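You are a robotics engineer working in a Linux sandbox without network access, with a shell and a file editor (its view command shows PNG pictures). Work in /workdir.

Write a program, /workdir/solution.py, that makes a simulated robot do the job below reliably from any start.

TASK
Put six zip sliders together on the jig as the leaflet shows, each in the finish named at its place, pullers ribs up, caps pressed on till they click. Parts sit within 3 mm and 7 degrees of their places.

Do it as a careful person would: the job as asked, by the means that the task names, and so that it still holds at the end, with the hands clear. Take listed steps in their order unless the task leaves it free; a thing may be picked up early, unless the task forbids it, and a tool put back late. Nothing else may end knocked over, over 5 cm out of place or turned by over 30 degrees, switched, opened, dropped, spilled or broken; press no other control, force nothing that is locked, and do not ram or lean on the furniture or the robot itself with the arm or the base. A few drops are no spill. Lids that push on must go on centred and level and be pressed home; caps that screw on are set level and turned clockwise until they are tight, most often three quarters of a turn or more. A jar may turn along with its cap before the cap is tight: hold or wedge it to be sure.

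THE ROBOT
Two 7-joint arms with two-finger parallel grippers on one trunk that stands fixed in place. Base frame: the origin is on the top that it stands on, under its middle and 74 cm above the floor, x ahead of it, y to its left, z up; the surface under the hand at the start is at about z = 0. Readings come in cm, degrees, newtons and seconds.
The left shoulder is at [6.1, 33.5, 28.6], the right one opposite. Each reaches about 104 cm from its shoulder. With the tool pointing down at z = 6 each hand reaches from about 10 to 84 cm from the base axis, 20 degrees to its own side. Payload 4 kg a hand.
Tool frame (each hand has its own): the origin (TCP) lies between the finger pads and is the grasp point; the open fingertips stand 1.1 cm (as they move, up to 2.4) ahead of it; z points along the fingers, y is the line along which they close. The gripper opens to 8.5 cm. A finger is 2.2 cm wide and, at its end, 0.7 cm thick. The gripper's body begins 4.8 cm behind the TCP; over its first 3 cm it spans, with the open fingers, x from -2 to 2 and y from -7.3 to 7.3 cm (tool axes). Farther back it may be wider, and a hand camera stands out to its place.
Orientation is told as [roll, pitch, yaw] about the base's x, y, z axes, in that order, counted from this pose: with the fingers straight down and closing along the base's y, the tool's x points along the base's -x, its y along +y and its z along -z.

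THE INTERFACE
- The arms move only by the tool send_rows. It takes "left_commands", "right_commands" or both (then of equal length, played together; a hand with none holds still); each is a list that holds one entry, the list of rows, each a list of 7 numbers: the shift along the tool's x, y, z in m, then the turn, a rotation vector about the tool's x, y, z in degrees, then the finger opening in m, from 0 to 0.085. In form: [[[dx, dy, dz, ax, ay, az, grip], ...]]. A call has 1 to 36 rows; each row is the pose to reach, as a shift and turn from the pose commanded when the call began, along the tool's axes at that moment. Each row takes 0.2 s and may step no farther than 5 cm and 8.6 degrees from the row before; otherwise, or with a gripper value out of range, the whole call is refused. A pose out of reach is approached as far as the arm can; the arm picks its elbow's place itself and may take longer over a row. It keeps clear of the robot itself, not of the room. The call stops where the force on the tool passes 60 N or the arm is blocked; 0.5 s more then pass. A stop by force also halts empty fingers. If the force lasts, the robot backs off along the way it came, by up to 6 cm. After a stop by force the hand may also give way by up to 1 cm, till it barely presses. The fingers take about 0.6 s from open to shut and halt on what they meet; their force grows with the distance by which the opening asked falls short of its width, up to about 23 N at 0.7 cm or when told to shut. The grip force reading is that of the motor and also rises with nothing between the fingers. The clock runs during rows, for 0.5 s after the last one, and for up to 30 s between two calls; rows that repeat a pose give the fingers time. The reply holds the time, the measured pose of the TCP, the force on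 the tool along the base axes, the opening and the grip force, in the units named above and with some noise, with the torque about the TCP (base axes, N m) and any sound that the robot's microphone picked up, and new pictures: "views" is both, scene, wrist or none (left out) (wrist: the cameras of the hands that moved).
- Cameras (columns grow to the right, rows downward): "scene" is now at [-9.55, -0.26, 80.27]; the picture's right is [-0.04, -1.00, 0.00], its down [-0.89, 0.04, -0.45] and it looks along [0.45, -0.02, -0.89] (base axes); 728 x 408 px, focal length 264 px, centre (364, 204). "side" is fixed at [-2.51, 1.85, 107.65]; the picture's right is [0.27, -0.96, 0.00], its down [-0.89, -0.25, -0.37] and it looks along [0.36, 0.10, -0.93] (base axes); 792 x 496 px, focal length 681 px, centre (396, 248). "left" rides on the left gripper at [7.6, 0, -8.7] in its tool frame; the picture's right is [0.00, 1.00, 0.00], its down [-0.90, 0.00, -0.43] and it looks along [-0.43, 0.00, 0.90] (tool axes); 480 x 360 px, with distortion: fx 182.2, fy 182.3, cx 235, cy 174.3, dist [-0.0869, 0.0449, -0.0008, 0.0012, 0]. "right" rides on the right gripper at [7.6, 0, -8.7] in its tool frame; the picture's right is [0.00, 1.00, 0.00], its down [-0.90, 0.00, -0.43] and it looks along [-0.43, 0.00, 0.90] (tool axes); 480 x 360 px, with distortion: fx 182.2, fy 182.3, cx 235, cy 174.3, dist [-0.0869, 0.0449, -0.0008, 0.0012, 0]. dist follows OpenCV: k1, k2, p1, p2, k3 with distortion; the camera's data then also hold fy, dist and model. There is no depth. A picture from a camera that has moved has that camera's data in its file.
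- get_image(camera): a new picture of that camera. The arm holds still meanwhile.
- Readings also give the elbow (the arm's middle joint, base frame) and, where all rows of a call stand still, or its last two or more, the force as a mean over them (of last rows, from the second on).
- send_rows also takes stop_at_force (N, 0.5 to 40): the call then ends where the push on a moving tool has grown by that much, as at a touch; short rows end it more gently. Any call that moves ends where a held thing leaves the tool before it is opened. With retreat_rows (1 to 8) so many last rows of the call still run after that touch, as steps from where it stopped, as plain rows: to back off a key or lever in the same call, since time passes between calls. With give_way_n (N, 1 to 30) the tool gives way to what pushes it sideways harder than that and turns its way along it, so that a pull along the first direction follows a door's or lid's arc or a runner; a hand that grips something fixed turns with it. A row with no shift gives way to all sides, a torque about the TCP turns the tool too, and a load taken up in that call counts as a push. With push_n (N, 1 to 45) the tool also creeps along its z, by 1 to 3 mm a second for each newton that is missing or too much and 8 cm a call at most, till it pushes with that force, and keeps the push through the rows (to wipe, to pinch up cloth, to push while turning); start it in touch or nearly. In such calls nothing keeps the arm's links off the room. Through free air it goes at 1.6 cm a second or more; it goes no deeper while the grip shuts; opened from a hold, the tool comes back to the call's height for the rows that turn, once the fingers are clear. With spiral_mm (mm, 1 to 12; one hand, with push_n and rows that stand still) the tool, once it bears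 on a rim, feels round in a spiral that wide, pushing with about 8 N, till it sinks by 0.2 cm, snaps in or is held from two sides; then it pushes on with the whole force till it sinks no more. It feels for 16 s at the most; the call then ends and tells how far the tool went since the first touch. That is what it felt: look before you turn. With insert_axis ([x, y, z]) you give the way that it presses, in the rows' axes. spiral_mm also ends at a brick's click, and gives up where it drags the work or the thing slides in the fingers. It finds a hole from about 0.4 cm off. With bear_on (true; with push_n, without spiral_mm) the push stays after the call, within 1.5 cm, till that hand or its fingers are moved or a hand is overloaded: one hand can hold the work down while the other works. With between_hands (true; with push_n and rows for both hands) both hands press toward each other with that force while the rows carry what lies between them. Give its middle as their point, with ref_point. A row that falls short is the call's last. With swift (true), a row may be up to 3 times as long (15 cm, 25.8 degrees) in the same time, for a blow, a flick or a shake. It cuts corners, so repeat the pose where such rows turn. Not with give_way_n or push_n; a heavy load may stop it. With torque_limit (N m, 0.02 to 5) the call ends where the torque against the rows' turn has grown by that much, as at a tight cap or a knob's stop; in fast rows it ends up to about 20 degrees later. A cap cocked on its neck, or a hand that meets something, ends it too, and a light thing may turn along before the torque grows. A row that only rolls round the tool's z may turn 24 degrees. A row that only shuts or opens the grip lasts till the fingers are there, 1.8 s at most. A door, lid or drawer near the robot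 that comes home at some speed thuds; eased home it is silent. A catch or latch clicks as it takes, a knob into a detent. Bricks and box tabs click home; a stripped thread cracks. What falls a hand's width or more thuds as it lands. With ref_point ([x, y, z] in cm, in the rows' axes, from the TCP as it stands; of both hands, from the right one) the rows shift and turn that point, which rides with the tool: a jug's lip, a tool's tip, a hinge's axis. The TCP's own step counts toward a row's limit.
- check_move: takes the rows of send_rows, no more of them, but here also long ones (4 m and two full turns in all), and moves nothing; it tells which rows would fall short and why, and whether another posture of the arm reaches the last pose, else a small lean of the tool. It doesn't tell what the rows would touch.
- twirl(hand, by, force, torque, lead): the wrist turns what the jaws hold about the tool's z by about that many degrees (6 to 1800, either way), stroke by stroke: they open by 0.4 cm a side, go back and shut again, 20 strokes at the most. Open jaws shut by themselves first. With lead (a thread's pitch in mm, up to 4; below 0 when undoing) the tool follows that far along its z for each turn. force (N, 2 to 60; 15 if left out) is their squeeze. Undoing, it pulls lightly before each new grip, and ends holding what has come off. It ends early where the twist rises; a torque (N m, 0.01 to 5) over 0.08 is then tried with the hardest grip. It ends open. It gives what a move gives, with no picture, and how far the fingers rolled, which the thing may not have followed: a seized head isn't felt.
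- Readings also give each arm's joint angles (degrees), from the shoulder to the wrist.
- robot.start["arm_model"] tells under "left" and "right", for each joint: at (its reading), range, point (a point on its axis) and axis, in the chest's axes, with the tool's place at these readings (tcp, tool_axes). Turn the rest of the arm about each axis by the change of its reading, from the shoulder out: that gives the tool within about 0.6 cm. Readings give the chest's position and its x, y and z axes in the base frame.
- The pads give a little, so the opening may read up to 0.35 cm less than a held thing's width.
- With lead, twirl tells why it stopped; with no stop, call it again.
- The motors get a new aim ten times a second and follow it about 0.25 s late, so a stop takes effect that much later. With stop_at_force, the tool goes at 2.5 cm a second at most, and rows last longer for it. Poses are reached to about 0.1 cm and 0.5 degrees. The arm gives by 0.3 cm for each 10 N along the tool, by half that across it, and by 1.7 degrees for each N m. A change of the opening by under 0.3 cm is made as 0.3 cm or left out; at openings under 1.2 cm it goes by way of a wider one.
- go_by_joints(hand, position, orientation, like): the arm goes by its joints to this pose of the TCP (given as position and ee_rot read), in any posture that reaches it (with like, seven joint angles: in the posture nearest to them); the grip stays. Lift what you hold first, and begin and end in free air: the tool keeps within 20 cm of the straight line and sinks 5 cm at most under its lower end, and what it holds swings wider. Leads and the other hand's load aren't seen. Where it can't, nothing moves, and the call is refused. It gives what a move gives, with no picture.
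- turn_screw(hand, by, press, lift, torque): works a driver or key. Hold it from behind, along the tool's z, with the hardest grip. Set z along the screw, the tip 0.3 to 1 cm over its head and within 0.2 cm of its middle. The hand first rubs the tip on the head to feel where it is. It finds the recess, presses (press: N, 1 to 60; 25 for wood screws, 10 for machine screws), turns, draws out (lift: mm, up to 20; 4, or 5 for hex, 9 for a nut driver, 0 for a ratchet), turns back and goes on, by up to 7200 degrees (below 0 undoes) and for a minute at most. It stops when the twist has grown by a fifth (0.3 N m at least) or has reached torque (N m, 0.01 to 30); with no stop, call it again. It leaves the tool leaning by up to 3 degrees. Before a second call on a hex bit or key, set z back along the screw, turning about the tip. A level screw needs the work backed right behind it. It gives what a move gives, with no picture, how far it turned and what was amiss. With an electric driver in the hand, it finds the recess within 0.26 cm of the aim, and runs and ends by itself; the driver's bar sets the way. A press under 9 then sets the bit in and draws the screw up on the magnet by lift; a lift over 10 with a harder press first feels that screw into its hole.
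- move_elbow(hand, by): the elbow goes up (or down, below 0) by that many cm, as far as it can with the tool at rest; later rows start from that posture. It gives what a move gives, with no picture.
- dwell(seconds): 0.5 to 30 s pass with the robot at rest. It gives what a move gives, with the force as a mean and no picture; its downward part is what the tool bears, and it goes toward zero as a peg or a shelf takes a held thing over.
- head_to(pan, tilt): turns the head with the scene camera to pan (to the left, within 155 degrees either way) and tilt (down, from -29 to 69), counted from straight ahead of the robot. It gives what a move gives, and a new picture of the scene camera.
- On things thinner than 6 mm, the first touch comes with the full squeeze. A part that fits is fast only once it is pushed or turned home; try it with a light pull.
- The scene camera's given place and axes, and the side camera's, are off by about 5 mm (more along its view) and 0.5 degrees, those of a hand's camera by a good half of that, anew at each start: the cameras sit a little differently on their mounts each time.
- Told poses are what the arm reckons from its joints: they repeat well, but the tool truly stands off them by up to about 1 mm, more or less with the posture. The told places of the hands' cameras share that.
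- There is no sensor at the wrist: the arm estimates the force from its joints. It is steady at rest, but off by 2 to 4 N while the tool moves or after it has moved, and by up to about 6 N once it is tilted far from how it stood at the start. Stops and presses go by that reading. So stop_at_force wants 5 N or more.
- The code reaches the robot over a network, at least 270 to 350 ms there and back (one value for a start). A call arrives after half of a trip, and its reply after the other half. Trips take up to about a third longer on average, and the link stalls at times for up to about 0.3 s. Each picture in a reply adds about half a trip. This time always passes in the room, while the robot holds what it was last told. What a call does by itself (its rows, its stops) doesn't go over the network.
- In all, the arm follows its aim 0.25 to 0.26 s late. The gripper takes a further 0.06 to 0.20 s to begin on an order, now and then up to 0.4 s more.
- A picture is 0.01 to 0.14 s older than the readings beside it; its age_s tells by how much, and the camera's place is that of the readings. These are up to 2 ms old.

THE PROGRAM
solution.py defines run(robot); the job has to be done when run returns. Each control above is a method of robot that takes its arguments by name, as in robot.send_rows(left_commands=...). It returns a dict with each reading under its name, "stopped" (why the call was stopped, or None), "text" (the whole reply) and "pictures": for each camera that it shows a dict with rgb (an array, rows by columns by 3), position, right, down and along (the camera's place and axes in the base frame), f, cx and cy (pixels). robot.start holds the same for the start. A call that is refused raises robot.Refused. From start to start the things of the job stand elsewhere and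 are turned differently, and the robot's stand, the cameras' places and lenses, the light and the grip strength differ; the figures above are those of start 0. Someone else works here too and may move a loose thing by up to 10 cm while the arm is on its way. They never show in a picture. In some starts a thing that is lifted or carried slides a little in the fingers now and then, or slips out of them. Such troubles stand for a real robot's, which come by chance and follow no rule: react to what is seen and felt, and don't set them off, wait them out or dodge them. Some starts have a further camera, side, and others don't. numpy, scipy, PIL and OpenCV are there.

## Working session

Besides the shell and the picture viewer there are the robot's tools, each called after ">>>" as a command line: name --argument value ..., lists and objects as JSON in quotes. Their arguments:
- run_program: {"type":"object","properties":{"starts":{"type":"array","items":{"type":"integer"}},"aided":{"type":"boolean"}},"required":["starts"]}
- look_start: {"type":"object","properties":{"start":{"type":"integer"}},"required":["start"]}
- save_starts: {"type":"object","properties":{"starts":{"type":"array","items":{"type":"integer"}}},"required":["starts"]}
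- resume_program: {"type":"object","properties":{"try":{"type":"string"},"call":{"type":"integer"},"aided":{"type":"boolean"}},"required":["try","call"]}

Start 0 reads:
time: 0.0
left_position: [53.15, 48.32, 25.64]
left_ee_rot: [0.0, 0.0, 0.0]
left_contact_force: [0.0, 0.0, 0.0]
left_moment: [0.0, 0.0, 0.0]
left_grip_width: 8.53
left_grasp_force: 0.0
left_joint angles: [9.0, 32.1, 45.8, 80.6, -23.0, 76.9, -142.4]
left_elbow: [28.59, 30.2, 64.01]
right_position: [37.6, -0.99, 34.27]
right_ee_rot: [0.0, 0.0, 0.0]
right_contact_force: [0.0, 0.0, 0.0]
right_moment: [0.0, 0.0, 0.0]
right_grip_width: 8.53
right_grasp_force: 0.1
right_joint angles: [45.3, 19.0, 0.2, 76.8, -0.1, 84.2, 134.9]
right_elbow: [16.03, -23.59, 68.41]
chest position: [-0.01, 0.01, 28.56]
chest axes: [[1.0, 0.0, 0.0], [0.0, 1.0, 0.0], [0.0, 0.0, 1.0]]
head pan, tilt: [-2.4, 63.1]
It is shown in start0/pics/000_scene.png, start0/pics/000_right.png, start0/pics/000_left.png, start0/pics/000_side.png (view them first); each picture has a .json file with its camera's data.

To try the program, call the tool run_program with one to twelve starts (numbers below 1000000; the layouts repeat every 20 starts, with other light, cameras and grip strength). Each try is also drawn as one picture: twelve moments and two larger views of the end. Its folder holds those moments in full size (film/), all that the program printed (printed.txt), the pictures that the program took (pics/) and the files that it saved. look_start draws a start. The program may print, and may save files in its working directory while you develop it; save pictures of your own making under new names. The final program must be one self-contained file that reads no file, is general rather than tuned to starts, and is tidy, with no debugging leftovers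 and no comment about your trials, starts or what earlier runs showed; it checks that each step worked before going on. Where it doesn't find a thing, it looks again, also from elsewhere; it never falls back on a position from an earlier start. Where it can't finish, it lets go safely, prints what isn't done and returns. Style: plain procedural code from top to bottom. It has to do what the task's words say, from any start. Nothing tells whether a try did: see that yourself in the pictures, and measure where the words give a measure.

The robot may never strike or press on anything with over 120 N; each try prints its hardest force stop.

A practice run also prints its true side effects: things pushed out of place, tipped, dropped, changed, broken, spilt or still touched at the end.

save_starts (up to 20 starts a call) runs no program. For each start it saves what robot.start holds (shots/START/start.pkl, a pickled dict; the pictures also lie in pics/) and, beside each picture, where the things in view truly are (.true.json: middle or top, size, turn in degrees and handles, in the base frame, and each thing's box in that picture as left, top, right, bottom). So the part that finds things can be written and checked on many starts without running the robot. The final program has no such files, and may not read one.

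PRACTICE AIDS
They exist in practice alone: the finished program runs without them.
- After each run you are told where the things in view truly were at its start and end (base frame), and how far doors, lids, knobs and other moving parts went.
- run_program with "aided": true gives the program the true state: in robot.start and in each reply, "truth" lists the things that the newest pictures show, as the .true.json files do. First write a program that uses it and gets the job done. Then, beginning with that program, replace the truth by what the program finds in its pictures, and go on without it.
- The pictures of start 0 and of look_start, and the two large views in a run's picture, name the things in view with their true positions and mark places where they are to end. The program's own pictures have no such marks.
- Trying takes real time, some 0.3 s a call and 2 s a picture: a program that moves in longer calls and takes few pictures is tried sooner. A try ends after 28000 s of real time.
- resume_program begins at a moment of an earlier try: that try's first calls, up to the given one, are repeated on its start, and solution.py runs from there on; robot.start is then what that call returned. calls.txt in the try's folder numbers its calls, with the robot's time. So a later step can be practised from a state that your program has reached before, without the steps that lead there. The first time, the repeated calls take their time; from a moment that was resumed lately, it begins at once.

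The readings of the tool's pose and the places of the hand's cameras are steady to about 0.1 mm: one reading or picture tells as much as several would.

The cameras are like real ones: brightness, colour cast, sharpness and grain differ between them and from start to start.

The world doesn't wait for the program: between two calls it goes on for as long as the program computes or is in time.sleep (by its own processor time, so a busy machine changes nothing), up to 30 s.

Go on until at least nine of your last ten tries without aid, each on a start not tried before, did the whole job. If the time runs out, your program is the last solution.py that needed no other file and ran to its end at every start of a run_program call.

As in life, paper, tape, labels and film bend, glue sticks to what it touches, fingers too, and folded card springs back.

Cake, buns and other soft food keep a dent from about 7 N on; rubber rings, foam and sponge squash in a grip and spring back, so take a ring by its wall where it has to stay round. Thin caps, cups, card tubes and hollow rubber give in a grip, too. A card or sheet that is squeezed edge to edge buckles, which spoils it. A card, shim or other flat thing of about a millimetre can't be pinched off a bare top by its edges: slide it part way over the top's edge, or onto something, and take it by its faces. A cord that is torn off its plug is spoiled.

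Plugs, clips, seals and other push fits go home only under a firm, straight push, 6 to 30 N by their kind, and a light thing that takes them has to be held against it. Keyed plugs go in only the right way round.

```bash
cd /workdir; ls -laR . | head -60; nproc; free -g; python3 -c "import sys,numpy,scipy,cv2,PIL;print(sys.version,numpy.__version__,scipy.__version__,cv2.__version__,PIL.__version__)"
```

```text
.:
total 16
drwxr-xr-x  4 agent agent 4096 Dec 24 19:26 .
drwxr-xr-x 22 root  root  4096 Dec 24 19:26 ..
drwxr-xr-x  2 agent agent 4096 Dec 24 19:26 pics
drwxr-xr-x  3 agent agent 4096 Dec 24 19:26 start0

./pics:
total 8
drwxr-xr-x 2 agent agent 4096 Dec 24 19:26 .
drwxr-xr-x 4 agent agent 4096 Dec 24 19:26 ..

./start0:
total 12
drwxr-xr-x 3 agent agent 4096 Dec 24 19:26 .
drwxr-xr-x 4 agent agent 4096 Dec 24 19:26 ..
drwxr-xr-x 2 agent agent 4096 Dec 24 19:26 pics

./start0/pics:
total 1492
drwxr-xr-x 2 agent agent   4096 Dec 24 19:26 .
drwxr-xr-x 3 agent agent   4096 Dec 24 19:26 ..
-rw-r--r-- 1 agent agent    265 Jan  1  1970 000_left.json
-rw-r--r-- 1 agent agent 236190 Jan  1  1970 000_left.png
-rw-r--r-- 1 agent agent    271 Jan  1  1970 000_right.json
-rw-r--r-- 1 agent agent 267941 Jan  1  1970 000_right.png
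-rw-r--r-- 1 agent agent    196 Jan  1  1970 000_scene.json
-rw-r--r-- 1 agent agent 360321 Jan  1  1970 000_scene.png
-rw-r--r-- 1 agent agent    194 Jan  1  1970 000_side.json
-rw-r--r-- 1 agent agent 632103 Jan  1  1970 000_side.png
2
               total        used        free      shared  buff/cache   available
Mem:               3           0           3           0           0           3
Swap:              0           0           0
3.13.15 (main, Aug  5 2026, 12:25:43) [GCC 15.3.0] 2.3.5 1.16.1 4.12.0 12.3.0
```

View /workdir/start0/pics/000_scene.png

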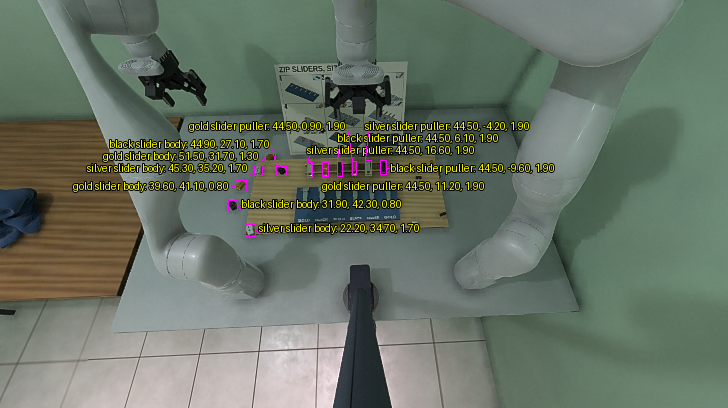

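View /workdir/start0/pics/000_right.png

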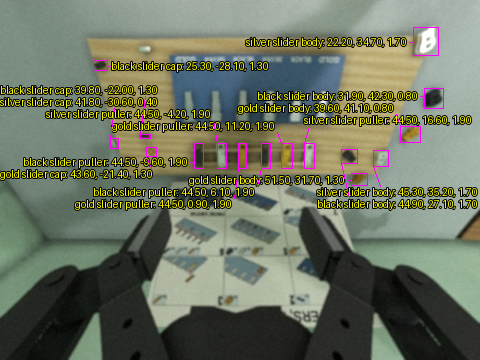

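View /workdir/start0/pics/000_left.png

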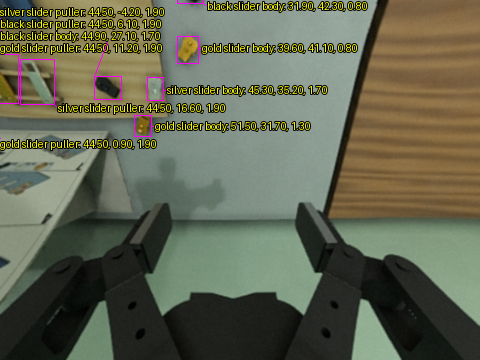

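View /workdir/start0/pics/000_side.png

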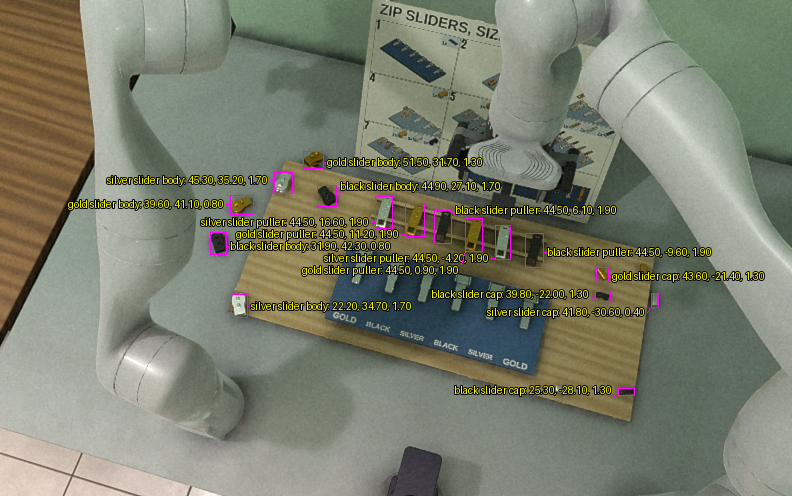

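>>> save_starts --starts '[0,1,2,3,4,5,6,7,8,9,10,11,12,13,14,15,16,17,18,19]'

```text
shots/0: start.pkl, pics/000_scene.true.json, pics/000_right.true.json, pics/000_left.true.json, pics/000_side.true.json
shots/1: start.pkl, pics/000_scene.true.json, pics/000_right.true.json, pics/000_left.true.json, pics/000_side.true.json
shots/2: start.pkl, pics/000_scene.true.json, pics/000_right.true.json, pics/000_left.true.json, pics/000_side.true.json
shots/3: start.pkl, pics/000_scene.true.json, pics/000_right.true.json, pics/000_left.true.json, pics/000_side.true.json
shots/4: start.pkl, pics/000_scene.true.json, pics/000_right.true.json, pics/000_left.true.json, pics/000_side.true.json
shots/5: start.pkl, pics/000_scene.true.json, pics/000_right.true.json, pics/000_left.true.json, pics/000_side.true.json
shots/6: start.pkl, pics/000_scene.true.json, pics/000_right.true.json, pics/000_left.true.json, pics/000_side.true.json
shots/7: start.pkl, pics/000_scene.true.json, pics/000_right.true.json, pics/000_left.true.json, pics/000_side.true.json
shots/8: start.pkl, pics/000_scene.true.json, pics/000_right.true.json, pics/000_left.true.json, pics/000_side.true.json
shots/9: start.pkl, pics/000_scene.true.json, pics/000_right.true.json, pics/000_left.true.json, pics/000_side.true.json
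shots/10: start.pkl, pics/000_scene.true.json, pics/000_right.true.json, pics/000_left.true.json, pics/000_side.true.json
shots/11: start.pkl, pics/000_scene.true.json, pics/000_right.true.json, pics/000_left.true.json, pics/000_side.true.json
shots/12: start.pkl, pics/000_scene.true.json, pics/000_right.true.json, pics/000_left.true.json, pics/000_side.true.json
shots/13: start.pkl, pics/000_scene.true.json, pics/000_right.true.json, pics/000_left.true.json, pics/000_side.true.json
shots/14: start.pkl, pics/000_scene.true.json, pics/000_right.true.json, pics/000_left.true.json, pics/000_side.true.json
shots/15: start.pkl, pics/000_scene.true.json, pics/000_right.true.json, pics/000_left.true.json, pics/000_side.true.json
shots/16: start.pkl, pics/000_scene.true.json, pics/000_right.true.json, pics/000_left.true.json, pics/000_side.true.json
shots/17: start.pkl, pics/000_scene.true.json, pics/000_right.true.json, pics/000_left.true.json, pics/000_side.true.json
shots/18: start.pkl, pics/000_scene.true.json, pics/000_right.true.json, pics/000_left.true.json, pics/000_side.true.json
shots/19: start.pkl, pics/000_scene.true.json, pics/000_right.true.json, pics/000_left.true.json, pics/000_side.true.json
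```

```bash
cd /workdir; cat start0/pics/*.json; ls -R shots | head -40; pip list 2>/dev/null
```

```text
{"position": [45.55, 48.27, 34.36], "right": [0.0, 1.0, 0.0001], "down": [0.9031, -0.0, 0.4294], "along": [0.4294, 0.0001, -0.9031], "f": 182.2, "cx": 235.0, "cy": 174.3, "fy": 182.3, "dist": [-0.0869, 0.0449, -0.0008, 0.0012, 0], "model": "radial", "age_s": 0.029}{"position": [29.99, -1.07, 42.87], "right": [0.0001, 1.0, 0.0001], "down": [0.9032, -0.0002, 0.4292], "along": [0.4292, 0.0001, -0.9032], "f": 182.2, "cx": 235.0, "cy": 174.3, "fy": 182.3, "dist": [-0.0869, 0.0449, -0.0008, 0.0012, 0], "model": "radial", "age_s": 0.025}{"position": [-9.55, -0.26, 80.27], "right": [-0.0411, -0.9992, 0.0], "down": [-0.8914, 0.0367, -0.4517], "along": [0.4513, -0.0186, -0.8922], "f": 264.4, "cx": 364.0, "cy": 204.0, "age_s": 0.052}{"position": [-2.51, 1.85, 107.65], "right": [0.2741, -0.9617, 0.0], "down": [-0.8927, -0.2544, -0.372], "along": [0.3577, 0.1019, -0.9282], "f": 681.4, "cx": 396.0, "cy": 248.0, "age_s": 0.106}shots:
0
1
10
11
12
13
14
15
16
17
18
19
2
3
4
5
6
7
8
9

shots/0:
pics
start.pkl

shots/0/pics:
000_left.json
000_left.png
000_left.true.json
000_right.json
000_right.png
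000_right.true.json
000_scene.json
000_scene.png
000_scene.true.json
000_side.json
000_side.png
000_side.true.json
```

```bash
cd /workdir; cat shots/0/pics/000_side.true.json; echo; python3 -c "
import pickle
s=pickle.load(open('shots/0/start.pkl','rb'))
for k,v in s.items():
    if k=='pictures':
        for c,p in v.items(): print(c,{a:(b.shape if hasattr(b,'shape') and a=='rgb' else b) for a,b in p.items()})
    else: print(k,repr(v))
"
```

```text
{"time_s": 0.0, "things": [{"name": "gold slider body", "centre": [51.5, 31.7, 1.3], "size": [2.3, 3.4, 1.7], "yaw": 59.0, "tilt": 17, "foot_top_z": [-0.1, 2.7], "box": [303, 151, 323, 168]}, {"name": "gold slider puller", "centre": [44.5, 11.2, 1.9], "size": [1.7, 6.0, 0.3], "yaw": -93.0, "tilt": 0, "foot_top_z": [1.8, 2.1], "box": [405, 203, 424, 236]}, {"name": "black slider body", "centre": [31.9, 42.3, 0.8], "size": [2.3, 3.4, 1.7], "yaw": 123.0, "tilt": 0, "foot_top_z": [0.0, 1.7], "box": [210, 232, 226, 254]}, {"name": "black slider puller", "centre": [44.5, -9.6, 1.9], "size": [1.7, 6.0, 0.3], "yaw": -92.0, "tilt": 0, "foot_top_z": [1.8, 2.1], "box": [525, 233, 543, 267]}, {"name": "silver slider body", "centre": [45.3, 35.2, 1.7], "size": [2.3, 3.4, 1.7], "yaw": -96.0, "tilt": 0, "foot_top_z": [0.9, 2.6], "box": [274, 172, 292, 193]}, {"name": "silver slider puller", "centre": [44.5, 16.6, 1.9], "size": [1.7, 6.0, 0.3], "yaw": -88.0, "tilt": 0, "foot_top_z": [1.8, 2.1], "box": [375, 196, 392, 228]}, {"name": "black slider body", "centre": [44.9, 27.1, 1.7], "size": [2.3, 3.4, 1.7], "yaw": -39.0, "tilt": 0, "foot_top_z": [0.9, 2.6], "box": [317, 185, 336, 206]}, {"name": "black slider puller", "centre": [44.5, 6.1, 1.9], "size": [1.7, 6.0, 0.3], "yaw": -89.0, "tilt": 0, "foot_top_z": [1.8, 2.1], "box": [434, 210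, 451, 243]}, {"name": "silver slider body", "centre": [22.2, 34.7, 1.7], "size": [2.3, 3.4, 1.7], "yaw": 118.0, "tilt": 0, "foot_top_z": [0.9, 2.6], "box": [231, 294, 247, 317]}, {"name": "silver slider puller", "centre": [44.5, -4.2, 1.9], "size": [1.7, 6.0, 0.3], "yaw": -87.0, "tilt": 0, "foot_top_z": [1.8, 2.1], "box": [495, 225, 510, 259]}, {"name": "gold slider body", "centre": [39.6, 41.1, 0.8], "size": [2.3, 3.4, 1.7], "yaw": -130.0, "tilt": 0, "foot_top_z": [0.0, 1.7], "box": [230, 195, 253, 214]}, {"name": "gold slider puller", "centre": [44.5, 0.9, 1.9], "size": [1.7, 6.0, 0.3], "yaw": -91.0, "tilt": 0, "foot_top_z": [1.8, 2.1], "box": [465, 218, 482, 251]}, {"name": "gold slider cap", "centre": [43.6, -21.4, 1.3], "size": [0.9, 2.1, 0.8], "yaw": -47.0, "tilt": 0, "foot_top_z": [0.9, 1.8], "box": [596, 267, 608, 281]}, {"name": "black slider cap", "centre": [25.3, -28.1, 1.3], "size": [0.9, 2.1, 0.8], "yaw": -160.0, "tilt": 0, "foot_top_z": [0.9, 1.8], "box": [618, 388, 634, 395]}, {"name": "silver slider cap", "centre": [41.8, -30.6, 0.4], "size": [0.9, 2.1, 0.8], "yaw": 96.0, "tilt": 0, "foot_top_z": [0.0, 0.9], "box": [651, 293, 658, 307]}, {"name": "black slider cap", "centre": [39.8, -22.0, 1.3], "size": [0.9, 2.1, 0.8], "yaw": -3.0, "tilt": 0, "foot_top_z": [0.9, 1.8], "box": [595, 291, 610, 301]}]}
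stopped None
text 'time: 0.0\nleft_position: [53.15, 48.32, 25.64]\nleft_ee_rot: [0.0, 0.0, 0.0]\nleft_contact_force: [0.0, 0.0, 0.0]\nleft_moment: [0.0, 0.0, 0.0]\nleft_grip_width: 8.53\nleft_grasp_force: 0.0\nleft_joint angles: [9.0, 32.1, 45.8, 80.6, -23.0, 76.9, -142.4]\nleft_elbow: [28.59, 30.2, 64.01]\nright_position: [37.6, -0.99, 34.27]\nright_ee_rot: [0.0, 0.0, 0.0]\nright_contact_force: [0.0, 0.0, 0.0]\nright_moment: [0.0, 0.0, 0.0]\nright_grip_width: 8.53\nright_grasp_force: 0.1\nright_joint angles: [45.3, 19.0, 0.2, 76.8, -0.1, 84.2, 134.9]\nright_elbow: [16.03, -23.59, 68.41]\nchest position: [-0.01, 0.01, 28.56]\nchest axes: [[1.0, 0.0, 0.0], [0.0, 1.0, 0.0], [0.0, 0.0, 1.0]]\nhead pan, tilt: [-2.4, 63.1]'
time 0.0
left_position [53.15, 48.32, 25.64]
left_ee_rot [0.0, 0.0, 0.0]
left_contact_force [0.0, 0.0, 0.0]
left_moment [0.0, 0.0, 0.0]
left_grip_width 8.53
left_grasp_force 0.0
left_joint angles [9.0, 32.1, 45.8, 80.6, -23.0, 76.9, -142.4]
left_elbow [28.59, 30.2, 64.01]
right_position [37.6, -0.99, 34.27]
right_ee_rot [0.0, 0.0, 0.0]
right_contact_force [0.0, 0.0, 0.0]
right_moment [0.0, 0.0, 0.0]
right_grip_width 8.53
right_grasp_force 0.1
right_joint angles [45.3, 19.0, 0.2, 76.8, -0.1, 84.2, 134.9]
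right_elbow [16.03, -23.59, 68.41]
chest position [-0.01, 0.01, 28.56]
chest axes [[1.0, 0.0, 0.0], [0.0, 1.0, 0.0], [0.0, 0.0, 1.0]]
head pan, tilt [-2.4, 63.1]
scene {'position': array([-9.55, -0.26, 80.27]), 'right': array([-0.0411, -0.9992,  0.    ]), 'down': array([-0.8914,  0.0367, -0.4517]), 'along': array([ 0.4513, -0.0186, -0.8922]), 'f': 264.4, 'cx': 364.0, 'cy': 204.0, 'age_s': 0.052, 'rgb': (408, 728, 3)}
right {'position': array([29.99, -1.07, 42.87]), 'right': array([1.e-04, 1.e+00, 1.e-04]), 'down': array([ 9.032e-01, -2.000e-04,  4.292e-01]), 'along': array([ 4.292e-01,  1.000e-04, -9.032e-01]), 'f': 182.2, 'cx': 235.0, 'cy': 174.3, 'fy': 182.3, 'dist': array([-0.0869,  0.0449, -0.0008,  0.0012,  0.    ]), 'model': 'radial', 'age_s': 0.025, 'rgb': (360, 480, 3)}
left {'position': array([45.55, 48.27, 34.36]), 'right': array([0.e+00, 1.e+00, 1.e-04]), 'down': array([ 0.9031, -0.    ,  0.4294]), 'along': array([ 4.294e-01,  1.000e-04, -9.031e-01]), 'f': 182.2, 'cx': 235.0, 'cy': 174.3, 'fy': 182.3, 'dist': array([-0.0869,  0.0449, -0.0008,  0.0012,  0.    ]), 'model': 'radial', 'age_s': 0.029, 'rgb': (360, 480, 3)}
side {'position': array([ -2.51,   1.85, 107.65]), 'right': array([ 0.2741, -0.9617,  0.    ]), 'down': array([-0.8927, -0.2544, -0.372 ]), 'along': array([ 0.3577,  0.1019, -0.9282]), 'f': 681.4, 'cx': 396.0, 'cy': 248.0, 'age_s': 0.106, 'rgb': (496, 792, 3)}
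arm_model {'left': {'at': [8.96, 32.09, 45.78, 80.62, -23.0, 76.86, -142.39], 'range': [[-175.0, 175.0], [-126.0, 126.0], [-175.0, 175.0], [2.0, 145.0], [-175.0, 175.0], [-117.0, 117.0], [-175.0, 175.0]], 'point': [[6.0, 33.0, -12.83], [6.08, 33.53, 0.0], [17.22, 32.42, 17.83], [28.57, 30.18, 35.41], [44.97, 42.06, 30.43], [53.15, 48.34, 28.02], [53.16, 48.33, 11.27]], 'axis': [[0.0, 0.0, -1.0], [0.1558, 0.9878, 0.0], [0.5247, -0.0828, 0.8473], [-0.4911, 0.7835, 0.3807], [0.7715, 0.5941, -0.2275], [-0.6101, 0.7923, 0.0003], [-0.0002, 0.0001, -1.0]], 'slides': [False, False, False, False, False, False, False], 'tcp': [53.15, 48.33, -2.93], 'tool_axes': [[-1.0, 0.0003, 0.0002], [0.0003, 1.0, 0.0001], [-0.0002, 0.0001, -1.0]]}, 'right': {'at': [45.33, 18.99, 0.21, 76.77, -0.09, 84.23, 134.86], 'range': [[-175.0, 175.0], [-126.0, 126.0], [-175.0, 175.0], [2.0, 145.0], [-175.0, 175.0], [-117.0, 117.0], [-175.0, 175.0]], 'point': [[6.0, -33.0, -12.83], [6.38, -33.38, 0.0], [11.65, -28.96, 19.9], [16.01, -23.64, 39.79], [30.19, -8.49, 37.7], [37.61, -1.01, 36.63], [37.6, -0.99, 19.89]], 'axis': [[0.0, 0.0, 1.0], [-0.7112, 0.703, 0.0], [-0.2288, -0.2314, -0.9456], [-0.7087, 0.7055, -0.0012], [-0.702, -0.7051, 0.1003], [-0.7086, 0.7056, 0.0004], [0.0001, -0.0004, 1.0]], 'slides': [False, False, False, False, False, False, False], 'tcp': [37.6, -0.99, 5.68], 'tool_axes': [[-1.0, 0.0002, 0.0001], [0.0002, 1.0, 0.0004], [-0.0001, 0.0004, -1.0]]}}
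```

View /workdir/shots/0/pics/000_side.png

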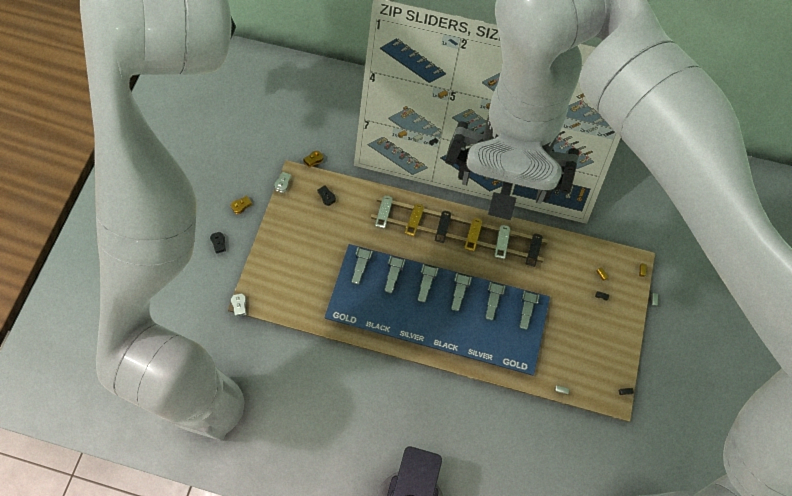

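```bash
cd /workdir; mkdir -p v; python3 -c "
import cv2,numpy as np
for g in range(2):
    ims=[]
    for i in range(g*10,g*10+10):
        im=cv2.imread(f'shots/{i}/pics/000_side.png')
        im=cv2.resize(im,(660,413),interpolation=cv2.INTER_AREA)
        cv2.putText(im,str(i),(5,25),0,1,(0,0,255),2)
        ims.append(im)
    ims+= [np.zeros_like(ims[0])]*2
    cv2.imwrite(f'v/m{g}.jpg',np.vstack([np.hstack(ims[r*3:r*3+3]) for r in range(4)]))
"
python3 -c "
import json,glob,pickle
for i in range(20):
    T={}
    for f in glob.glob(f'shots/{i}/pics/*.true.json'):
        for t in json.load(open(f))['things']:
            T[(t['name'],tuple(t['centre']))]=t
    s=pickle.load(open(f'shots/{i}/start.pkl','rb'))
    print('==',i,s['left_position'],s['right_position'],s['head pan, tilt'],s['chest position'], s['pictures']['right']['f'],s['pictures']['right']['rgb'].shape)
    if i<4:
      for k in sorted(T):
        t=T[k]; print('  ',t['name'],t['centre'],t['size'],t['yaw'],t['tilt'],t['foot_top_z'], {a:b for a,b in t.items() if a not in ('name','centre','size','yaw','tilt','foot_top_z','box')})
"
```

```text
== 0 [53.15, 48.32, 25.64] [37.6, -0.99, 34.27] [-2.4, 63.1] [-0.01, 0.01, 28.56] 182.2 (360, 480, 3)
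   black slider body [31.9, 42.3, 0.8] [2.3, 3.4, 1.7] 123.0 0 [0.0, 1.7] {}
   black slider body [44.9, 27.1, 1.7] [2.3, 3.4, 1.7] -39.0 0 [0.9, 2.6] {}
   black slider cap [25.3, -28.1, 1.3] [0.9, 2.1, 0.8] -160.0 0 [0.9, 1.8] {}
   black slider cap [39.8, -22.0, 1.3] [0.9, 2.1, 0.8] -3.0 0 [0.9, 1.8] {}
   black slider puller [44.5, -9.6, 1.9] [1.7, 6.0, 0.3] -92.0 0 [1.8, 2.1] {}
   black slider puller [44.5, 6.1, 1.9] [1.7, 6.0, 0.3] -89.0 0 [1.8, 2.1] {}
   gold slider body [39.6, 41.1, 0.8] [2.3, 3.4, 1.7] -130.0 0 [0.0, 1.7] {}
   gold slider body [51.5, 31.7, 1.3] [2.3, 3.4, 1.7] 59.0 17 [-0.1, 2.7] {}
   gold slider cap [43.6, -21.4, 1.3] [0.9, 2.1, 0.8] -47.0 0 [0.9, 1.8] {}
   gold slider puller [44.5, 0.9, 1.9] [1.7, 6.0, 0.3] -91.0 0 [1.8, 2.1] {}
   gold slider puller [44.5, 11.2, 1.9] [1.7, 6.0, 0.3] -93.0 0 [1.8, 2.1] {}
   silver slider body [22.2, 34.7, 1.7] [2.3, 3.4, 1.7] 118.0 0 [0.9, 2.6] {}
   silver slider body [45.3, 35.2, 1.7] [2.3, 3.4, 1.7] -96.0 0 [0.9, 2.6] {}
   silver slider cap [41.8, -30.6, 0.4] [0.9, 2.1, 0.8] 96.0 0 [0.0, 0.9] {}
   silver slider puller [44.5, -4.2, 1.9] [1.7, 6.0, 0.3] -87.0 0 [1.8, 2.1] {}
   silver slider puller [44.5, 16.6, 1.9] [1.7, 6.0, 0.3] -88.0 0 [1.8, 2.1] {}
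== 1 [43.14, 33.12, 26.17] [45.57, -6.24, 26.25] [13.4, 68.8] [-0.01, -0.0, 28.56] 182.2 (360, 480, 3)
   black slider body [29.0, 37.6, 0.8] [2.3, 3.4, 1.7] -144.0 0 [0.0, 1.7] {}
   black slider body [38.4, 32.2, 1.5] [2.3, 3.4, 1.7] 118.0 30 [-0.1, 3.1] {}
   black slider cap [15.0, -34.5, 0.4] [0.9, 2.1, 0.8] -23.0 0 [0.0, 0.9] {}
   black slider cap [29.5, -24.1, 1.3] [0.9, 2.1, 0.8] -79.0 0 [0.9, 1.8] {}
   black slider puller [39.5, -14.6, 1.9] [1.7, 6.0, 0.3] -92.0 0 [1.8, 2.1] {}
   black slider puller [39.5, 1.1, 1.9] [1.7, 6.0, 0.3] -89.0 0 [1.8, 2.1] {}
   gold slider body [18.6, 29.1, 1.7] [2.3, 3.4, 1.7] 82.0 0 [0.9, 2.6] {}
   gold slider body [31.8, 28.5, 1.7] [2.3, 3.4, 1.7] -105.0 0 [0.9, 2.6] {}
   gold slider cap [37.0, -24.1, 1.3] [0.9, 2.1, 0.8] -83.0 0 [0.9, 1.8] {}
   gold slider puller [39.5, -4.1, 1.9] [1.7, 6.0, 0.3] -91.0 0 [1.8, 2.1] {}
   gold slider puller [39.5, 6.2, 1.9] [1.7, 6.0, 0.3] -93.0 0 [1.8, 2.1] {}
   silver slider body [22.3, 22.4, 1.7] [2.3, 3.4, 1.7] -179.0 0 [0.9, 2.6] {}
   silver slider body [26.6, 22.7, 1.7] [2.3, 3.4, 1.7] 177.0 0 [0.9, 2.6] {}
   silver slider cap [30.1, -32.0, 1.3] [0.9, 2.1, 0.8] 73.0 0 [0.9, 1.8] {}
   silver slider puller [39.5, -9.2, 1.9] [1.7, 6.0, 0.3] -87.0 0 [1.8, 2.1] {}
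   silver slider puller [39.5, 11.6, 1.9] [1.7, 6.0, 0.3] -88.0 0 [1.8, 2.1] {}
== 2 [41.37, 20.06, 29.71] [49.42, -22.62, 29.8] [-2.3, 61.0] [0.0, -0.01, 28.59] 182.2 (360, 480, 3)
   black slider body [35.2, 22.2, 1.7] [2.3, 3.4, 1.7] 145.0 0 [0.9, 2.6] {}
   black slider body [46.2, 18.1, 1.7] [2.3, 3.4, 1.7] 68.0 0 [0.9, 2.6] {}
   black slider cap [24.1, -39.0, 1.3] [0.9, 2.1, 0.8] -153.0 0 [0.9, 1.8] {}
   black slider cap [32.4, -32.2, 1.3] [0.9, 2.1, 0.8] 52.0 0 [0.9, 1.8] {}
   black slider puller [44.5, -19.6, 1.9] [1.7, 6.0, 0.3] -92.0 0 [1.8, 2.1] {}
   black slider puller [44.5, -3.8, 1.9] [1.7, 6.0, 0.3] -89.0 0 [1.8, 2.1] {}
   gold slider body [25.2, 18.6, 1.7] [2.3, 3.4, 1.7] -144.0 0 [0.9, 2.6] {}
   gold slider body [38.3, 31.9, 0.8] [2.3, 3.4, 1.7] 143.0 0 [0.0, 1.7] {}
   gold slider cap [42.0, -29.1, 1.3] [0.9, 2.1, 0.8] -83.0 0 [0.9, 1.8] {}
   gold slider puller [44.5, -9.1, 1.9] [1.7, 6.0, 0.3] -91.0 0 [1.8, 2.1] {}
   gold slider puller [44.5, 1.2, 1.9] [1.7, 6.0, 0.3] -93.0 0 [1.8, 2.1] {}
   silver slider body [23.2, 27.7, 0.8] [2.3, 3.4, 1.7] -100.0 0 [0.0, 1.7] {}
   silver slider body [46.0, 25.2, 1.7] [2.3, 3.4, 1.7] 35.0 0 [0.9, 2.6] {}
   silver slider cap [37.9, -38.4, 1.3] [0.9, 2.1, 0.8] -22.0 0 [0.9, 1.8] {}
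   silver slider puller [44.5, -14.1, 1.9] [1.7, 6.0, 0.3] -87.0 0 [1.8, 2.1] {}
   silver slider puller [44.5, 6.6, 1.9] [1.7, 6.0, 0.3] -88.0 0 [1.8, 2.1] {}
== 3 [46.02, 39.99, 34.97] [45.38, -7.49, 27.81] [4.8, 62.2] [-0.0, 0.01, 28.57] 182.2 (360, 480, 3)
   black slider body [19.4, 13.1, 1.3] [2.3, 3.4, 1.7] 69.0 16 [0.0, 2.7] {}
   black slider body [25.9, 41.2, 0.8] [2.3, 3.4, 1.7] -98.0 0 [0.0, 1.7] {}
   black slider cap [29.2, -29.1, 1.3] [0.9, 2.1, 0.8] 98.0 0 [0.9, 1.8] {}
   black slider cap [34.5, -19.1, 1.3] [0.9, 2.1, 0.8] -79.0 0 [0.9, 1.8] {}
   black slider puller [44.5, -9.6, 1.9] [1.7, 6.0, 0.3] -92.0 0 [1.8, 2.1] {}
   black slider puller [44.5, 6.2, 1.9] [1.7, 6.0, 0.3] -89.0 0 [1.8, 2.1] {}
   gold slider body [37.0, 37.9, 1.3] [2.3, 3.4, 1.7] -69.0 29 [-0.1, 2.7] {}
   gold slider body [42.3, 33.6, 1.7] [2.3, 3.4, 1.7] -172.0 0 [0.9, 2.6] {}
   gold slider cap [42.2, -20.0, 1.3] [0.9, 2.1, 0.8] 15.0 0 [0.9, 1.8] {}
   gold slider puller [44.5, 0.9, 1.9] [1.7, 6.0, 0.3] -91.0 0 [1.8, 2.1] {}
   gold slider puller [44.5, 11.2, 1.9] [1.7, 6.0, 0.3] -93.0 0 [1.8, 2.1] {}
   silver slider body [20.4, 35.4, 1.5] [2.3, 3.4, 1.7] 137.0 26 [-0.1, 3.1] {}
   silver slider body [25.8, 25.1, 1.7] [2.3, 3.4, 1.7] -175.0 0 [0.9, 2.6] {}
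   silver slider cap [32.7, -22.2, 1.3] [0.9, 2.1, 0.8] -57.0 0 [0.9, 1.8] {}
   silver slider puller [44.5, -4.1, 1.9] [1.7, 6.0, 0.3] -87.0 0 [1.8, 2.1] {}
   silver slider puller [44.5, 16.6, 1.9] [1.7, 6.0, 0.3] -88.0 0 [1.8, 2.1] {}
== 4 [51.19, 26.78, 26.61] [49.39, -22.75, 27.5] [-2.4, 61.7] [-0.0, -0.01, 28.58] 182.2 (360, 480, 3)
== 5 [39.19, 52.67, 31.34] [37.58, 1.41, 31.01] [23.0, 65.6] [0.0, 0.01, 28.57] 182.2 (360, 480, 3)
== 6 [43.48, 14.85, 32.82] [42.83, -16.78, 28.73] [-14.0, 64.0] [0.0, -0.0, 28.59] 182.2 (360, 480, 3)
== 7 [41.59, 19.6, 29.29] [42.07, -18.62, 34.03] [7.2, 62.2] [-0.01, -0.01, 28.57] 182.2 (360, 480, 3)
== 8 [41.86, 19.08, 31.84] [44.28, -12.41, 25.38] [-15.0, 55.0] [-0.0, -0.02, 28.58] 182.2 (360, 480, 3)
== 9 [47.58, 26.29, 26.15] [50.41, -20.27, 28.25] [4.0, 53.3] [0.01, 0.0, 28.56] 182.2 (360, 480, 3)
== 10 [44.93, 9.63, 25.38] [37.51, -26.6, 34.01] [-11.6, 63.5] [0.01, -0.0, 28.6] 182.2 (360, 480, 3)
== 11 [43.61, 14.57, 27.56] [42.21, -18.24, 33.81] [5.0, 59.9] [0.0, 0.01, 28.58] 182.2 (360, 480, 3)
== 12 [49.75, 21.83, 25.73] [43.53, -14.81, 32.46] [25.7, 57.2] [0.01, -0.02, 28.57] 182.2 (360, 480, 3)
== 13 [45.06, 9.28, 30.11] [49.21, -31.16, 29.16] [12.9, 67.6] [-0.01, 0.0, 28.59] 182.2 (360, 480, 3)
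== 14 [45.77, 46.74, 33.34] [45.58, -6.1, 25.76] [4.4, 57.3] [-0.0, 0.01, 28.58] 182.2 (360, 480, 3)
== 15 [44.51, 11.56, 26.68] [40.36, -22.0, 35.72] [15.2, 52.6] [-0.01, 0.0, 28.59] 182.2 (360, 480, 3)
== 16 [45.34, 30.05, 27.27] [45.08, -8.86, 29.29] [15.2, 68.8] [0.0, -0.02, 28.57] 182.2 (360, 480, 3)
== 17 [43.15, 16.02, 27.01] [46.54, -28.09, 33.35] [8.3, 67.8] [-0.0, 0.0, 28.6] 182.2 (360, 480, 3)
== 18 [39.94, 36.89, 30.83] [37.57, -1.4, 34.91] [15.8, 66.3] [-0.0, -0.01, 28.58] 182.2 (360, 480, 3)
== 19 [43.77, 14.11, 33.41] [50.19, -20.88, 26.58] [-7.5, 65.8] [-0.01, 0.01, 28.57] 182.2 (360, 480, 3)
```

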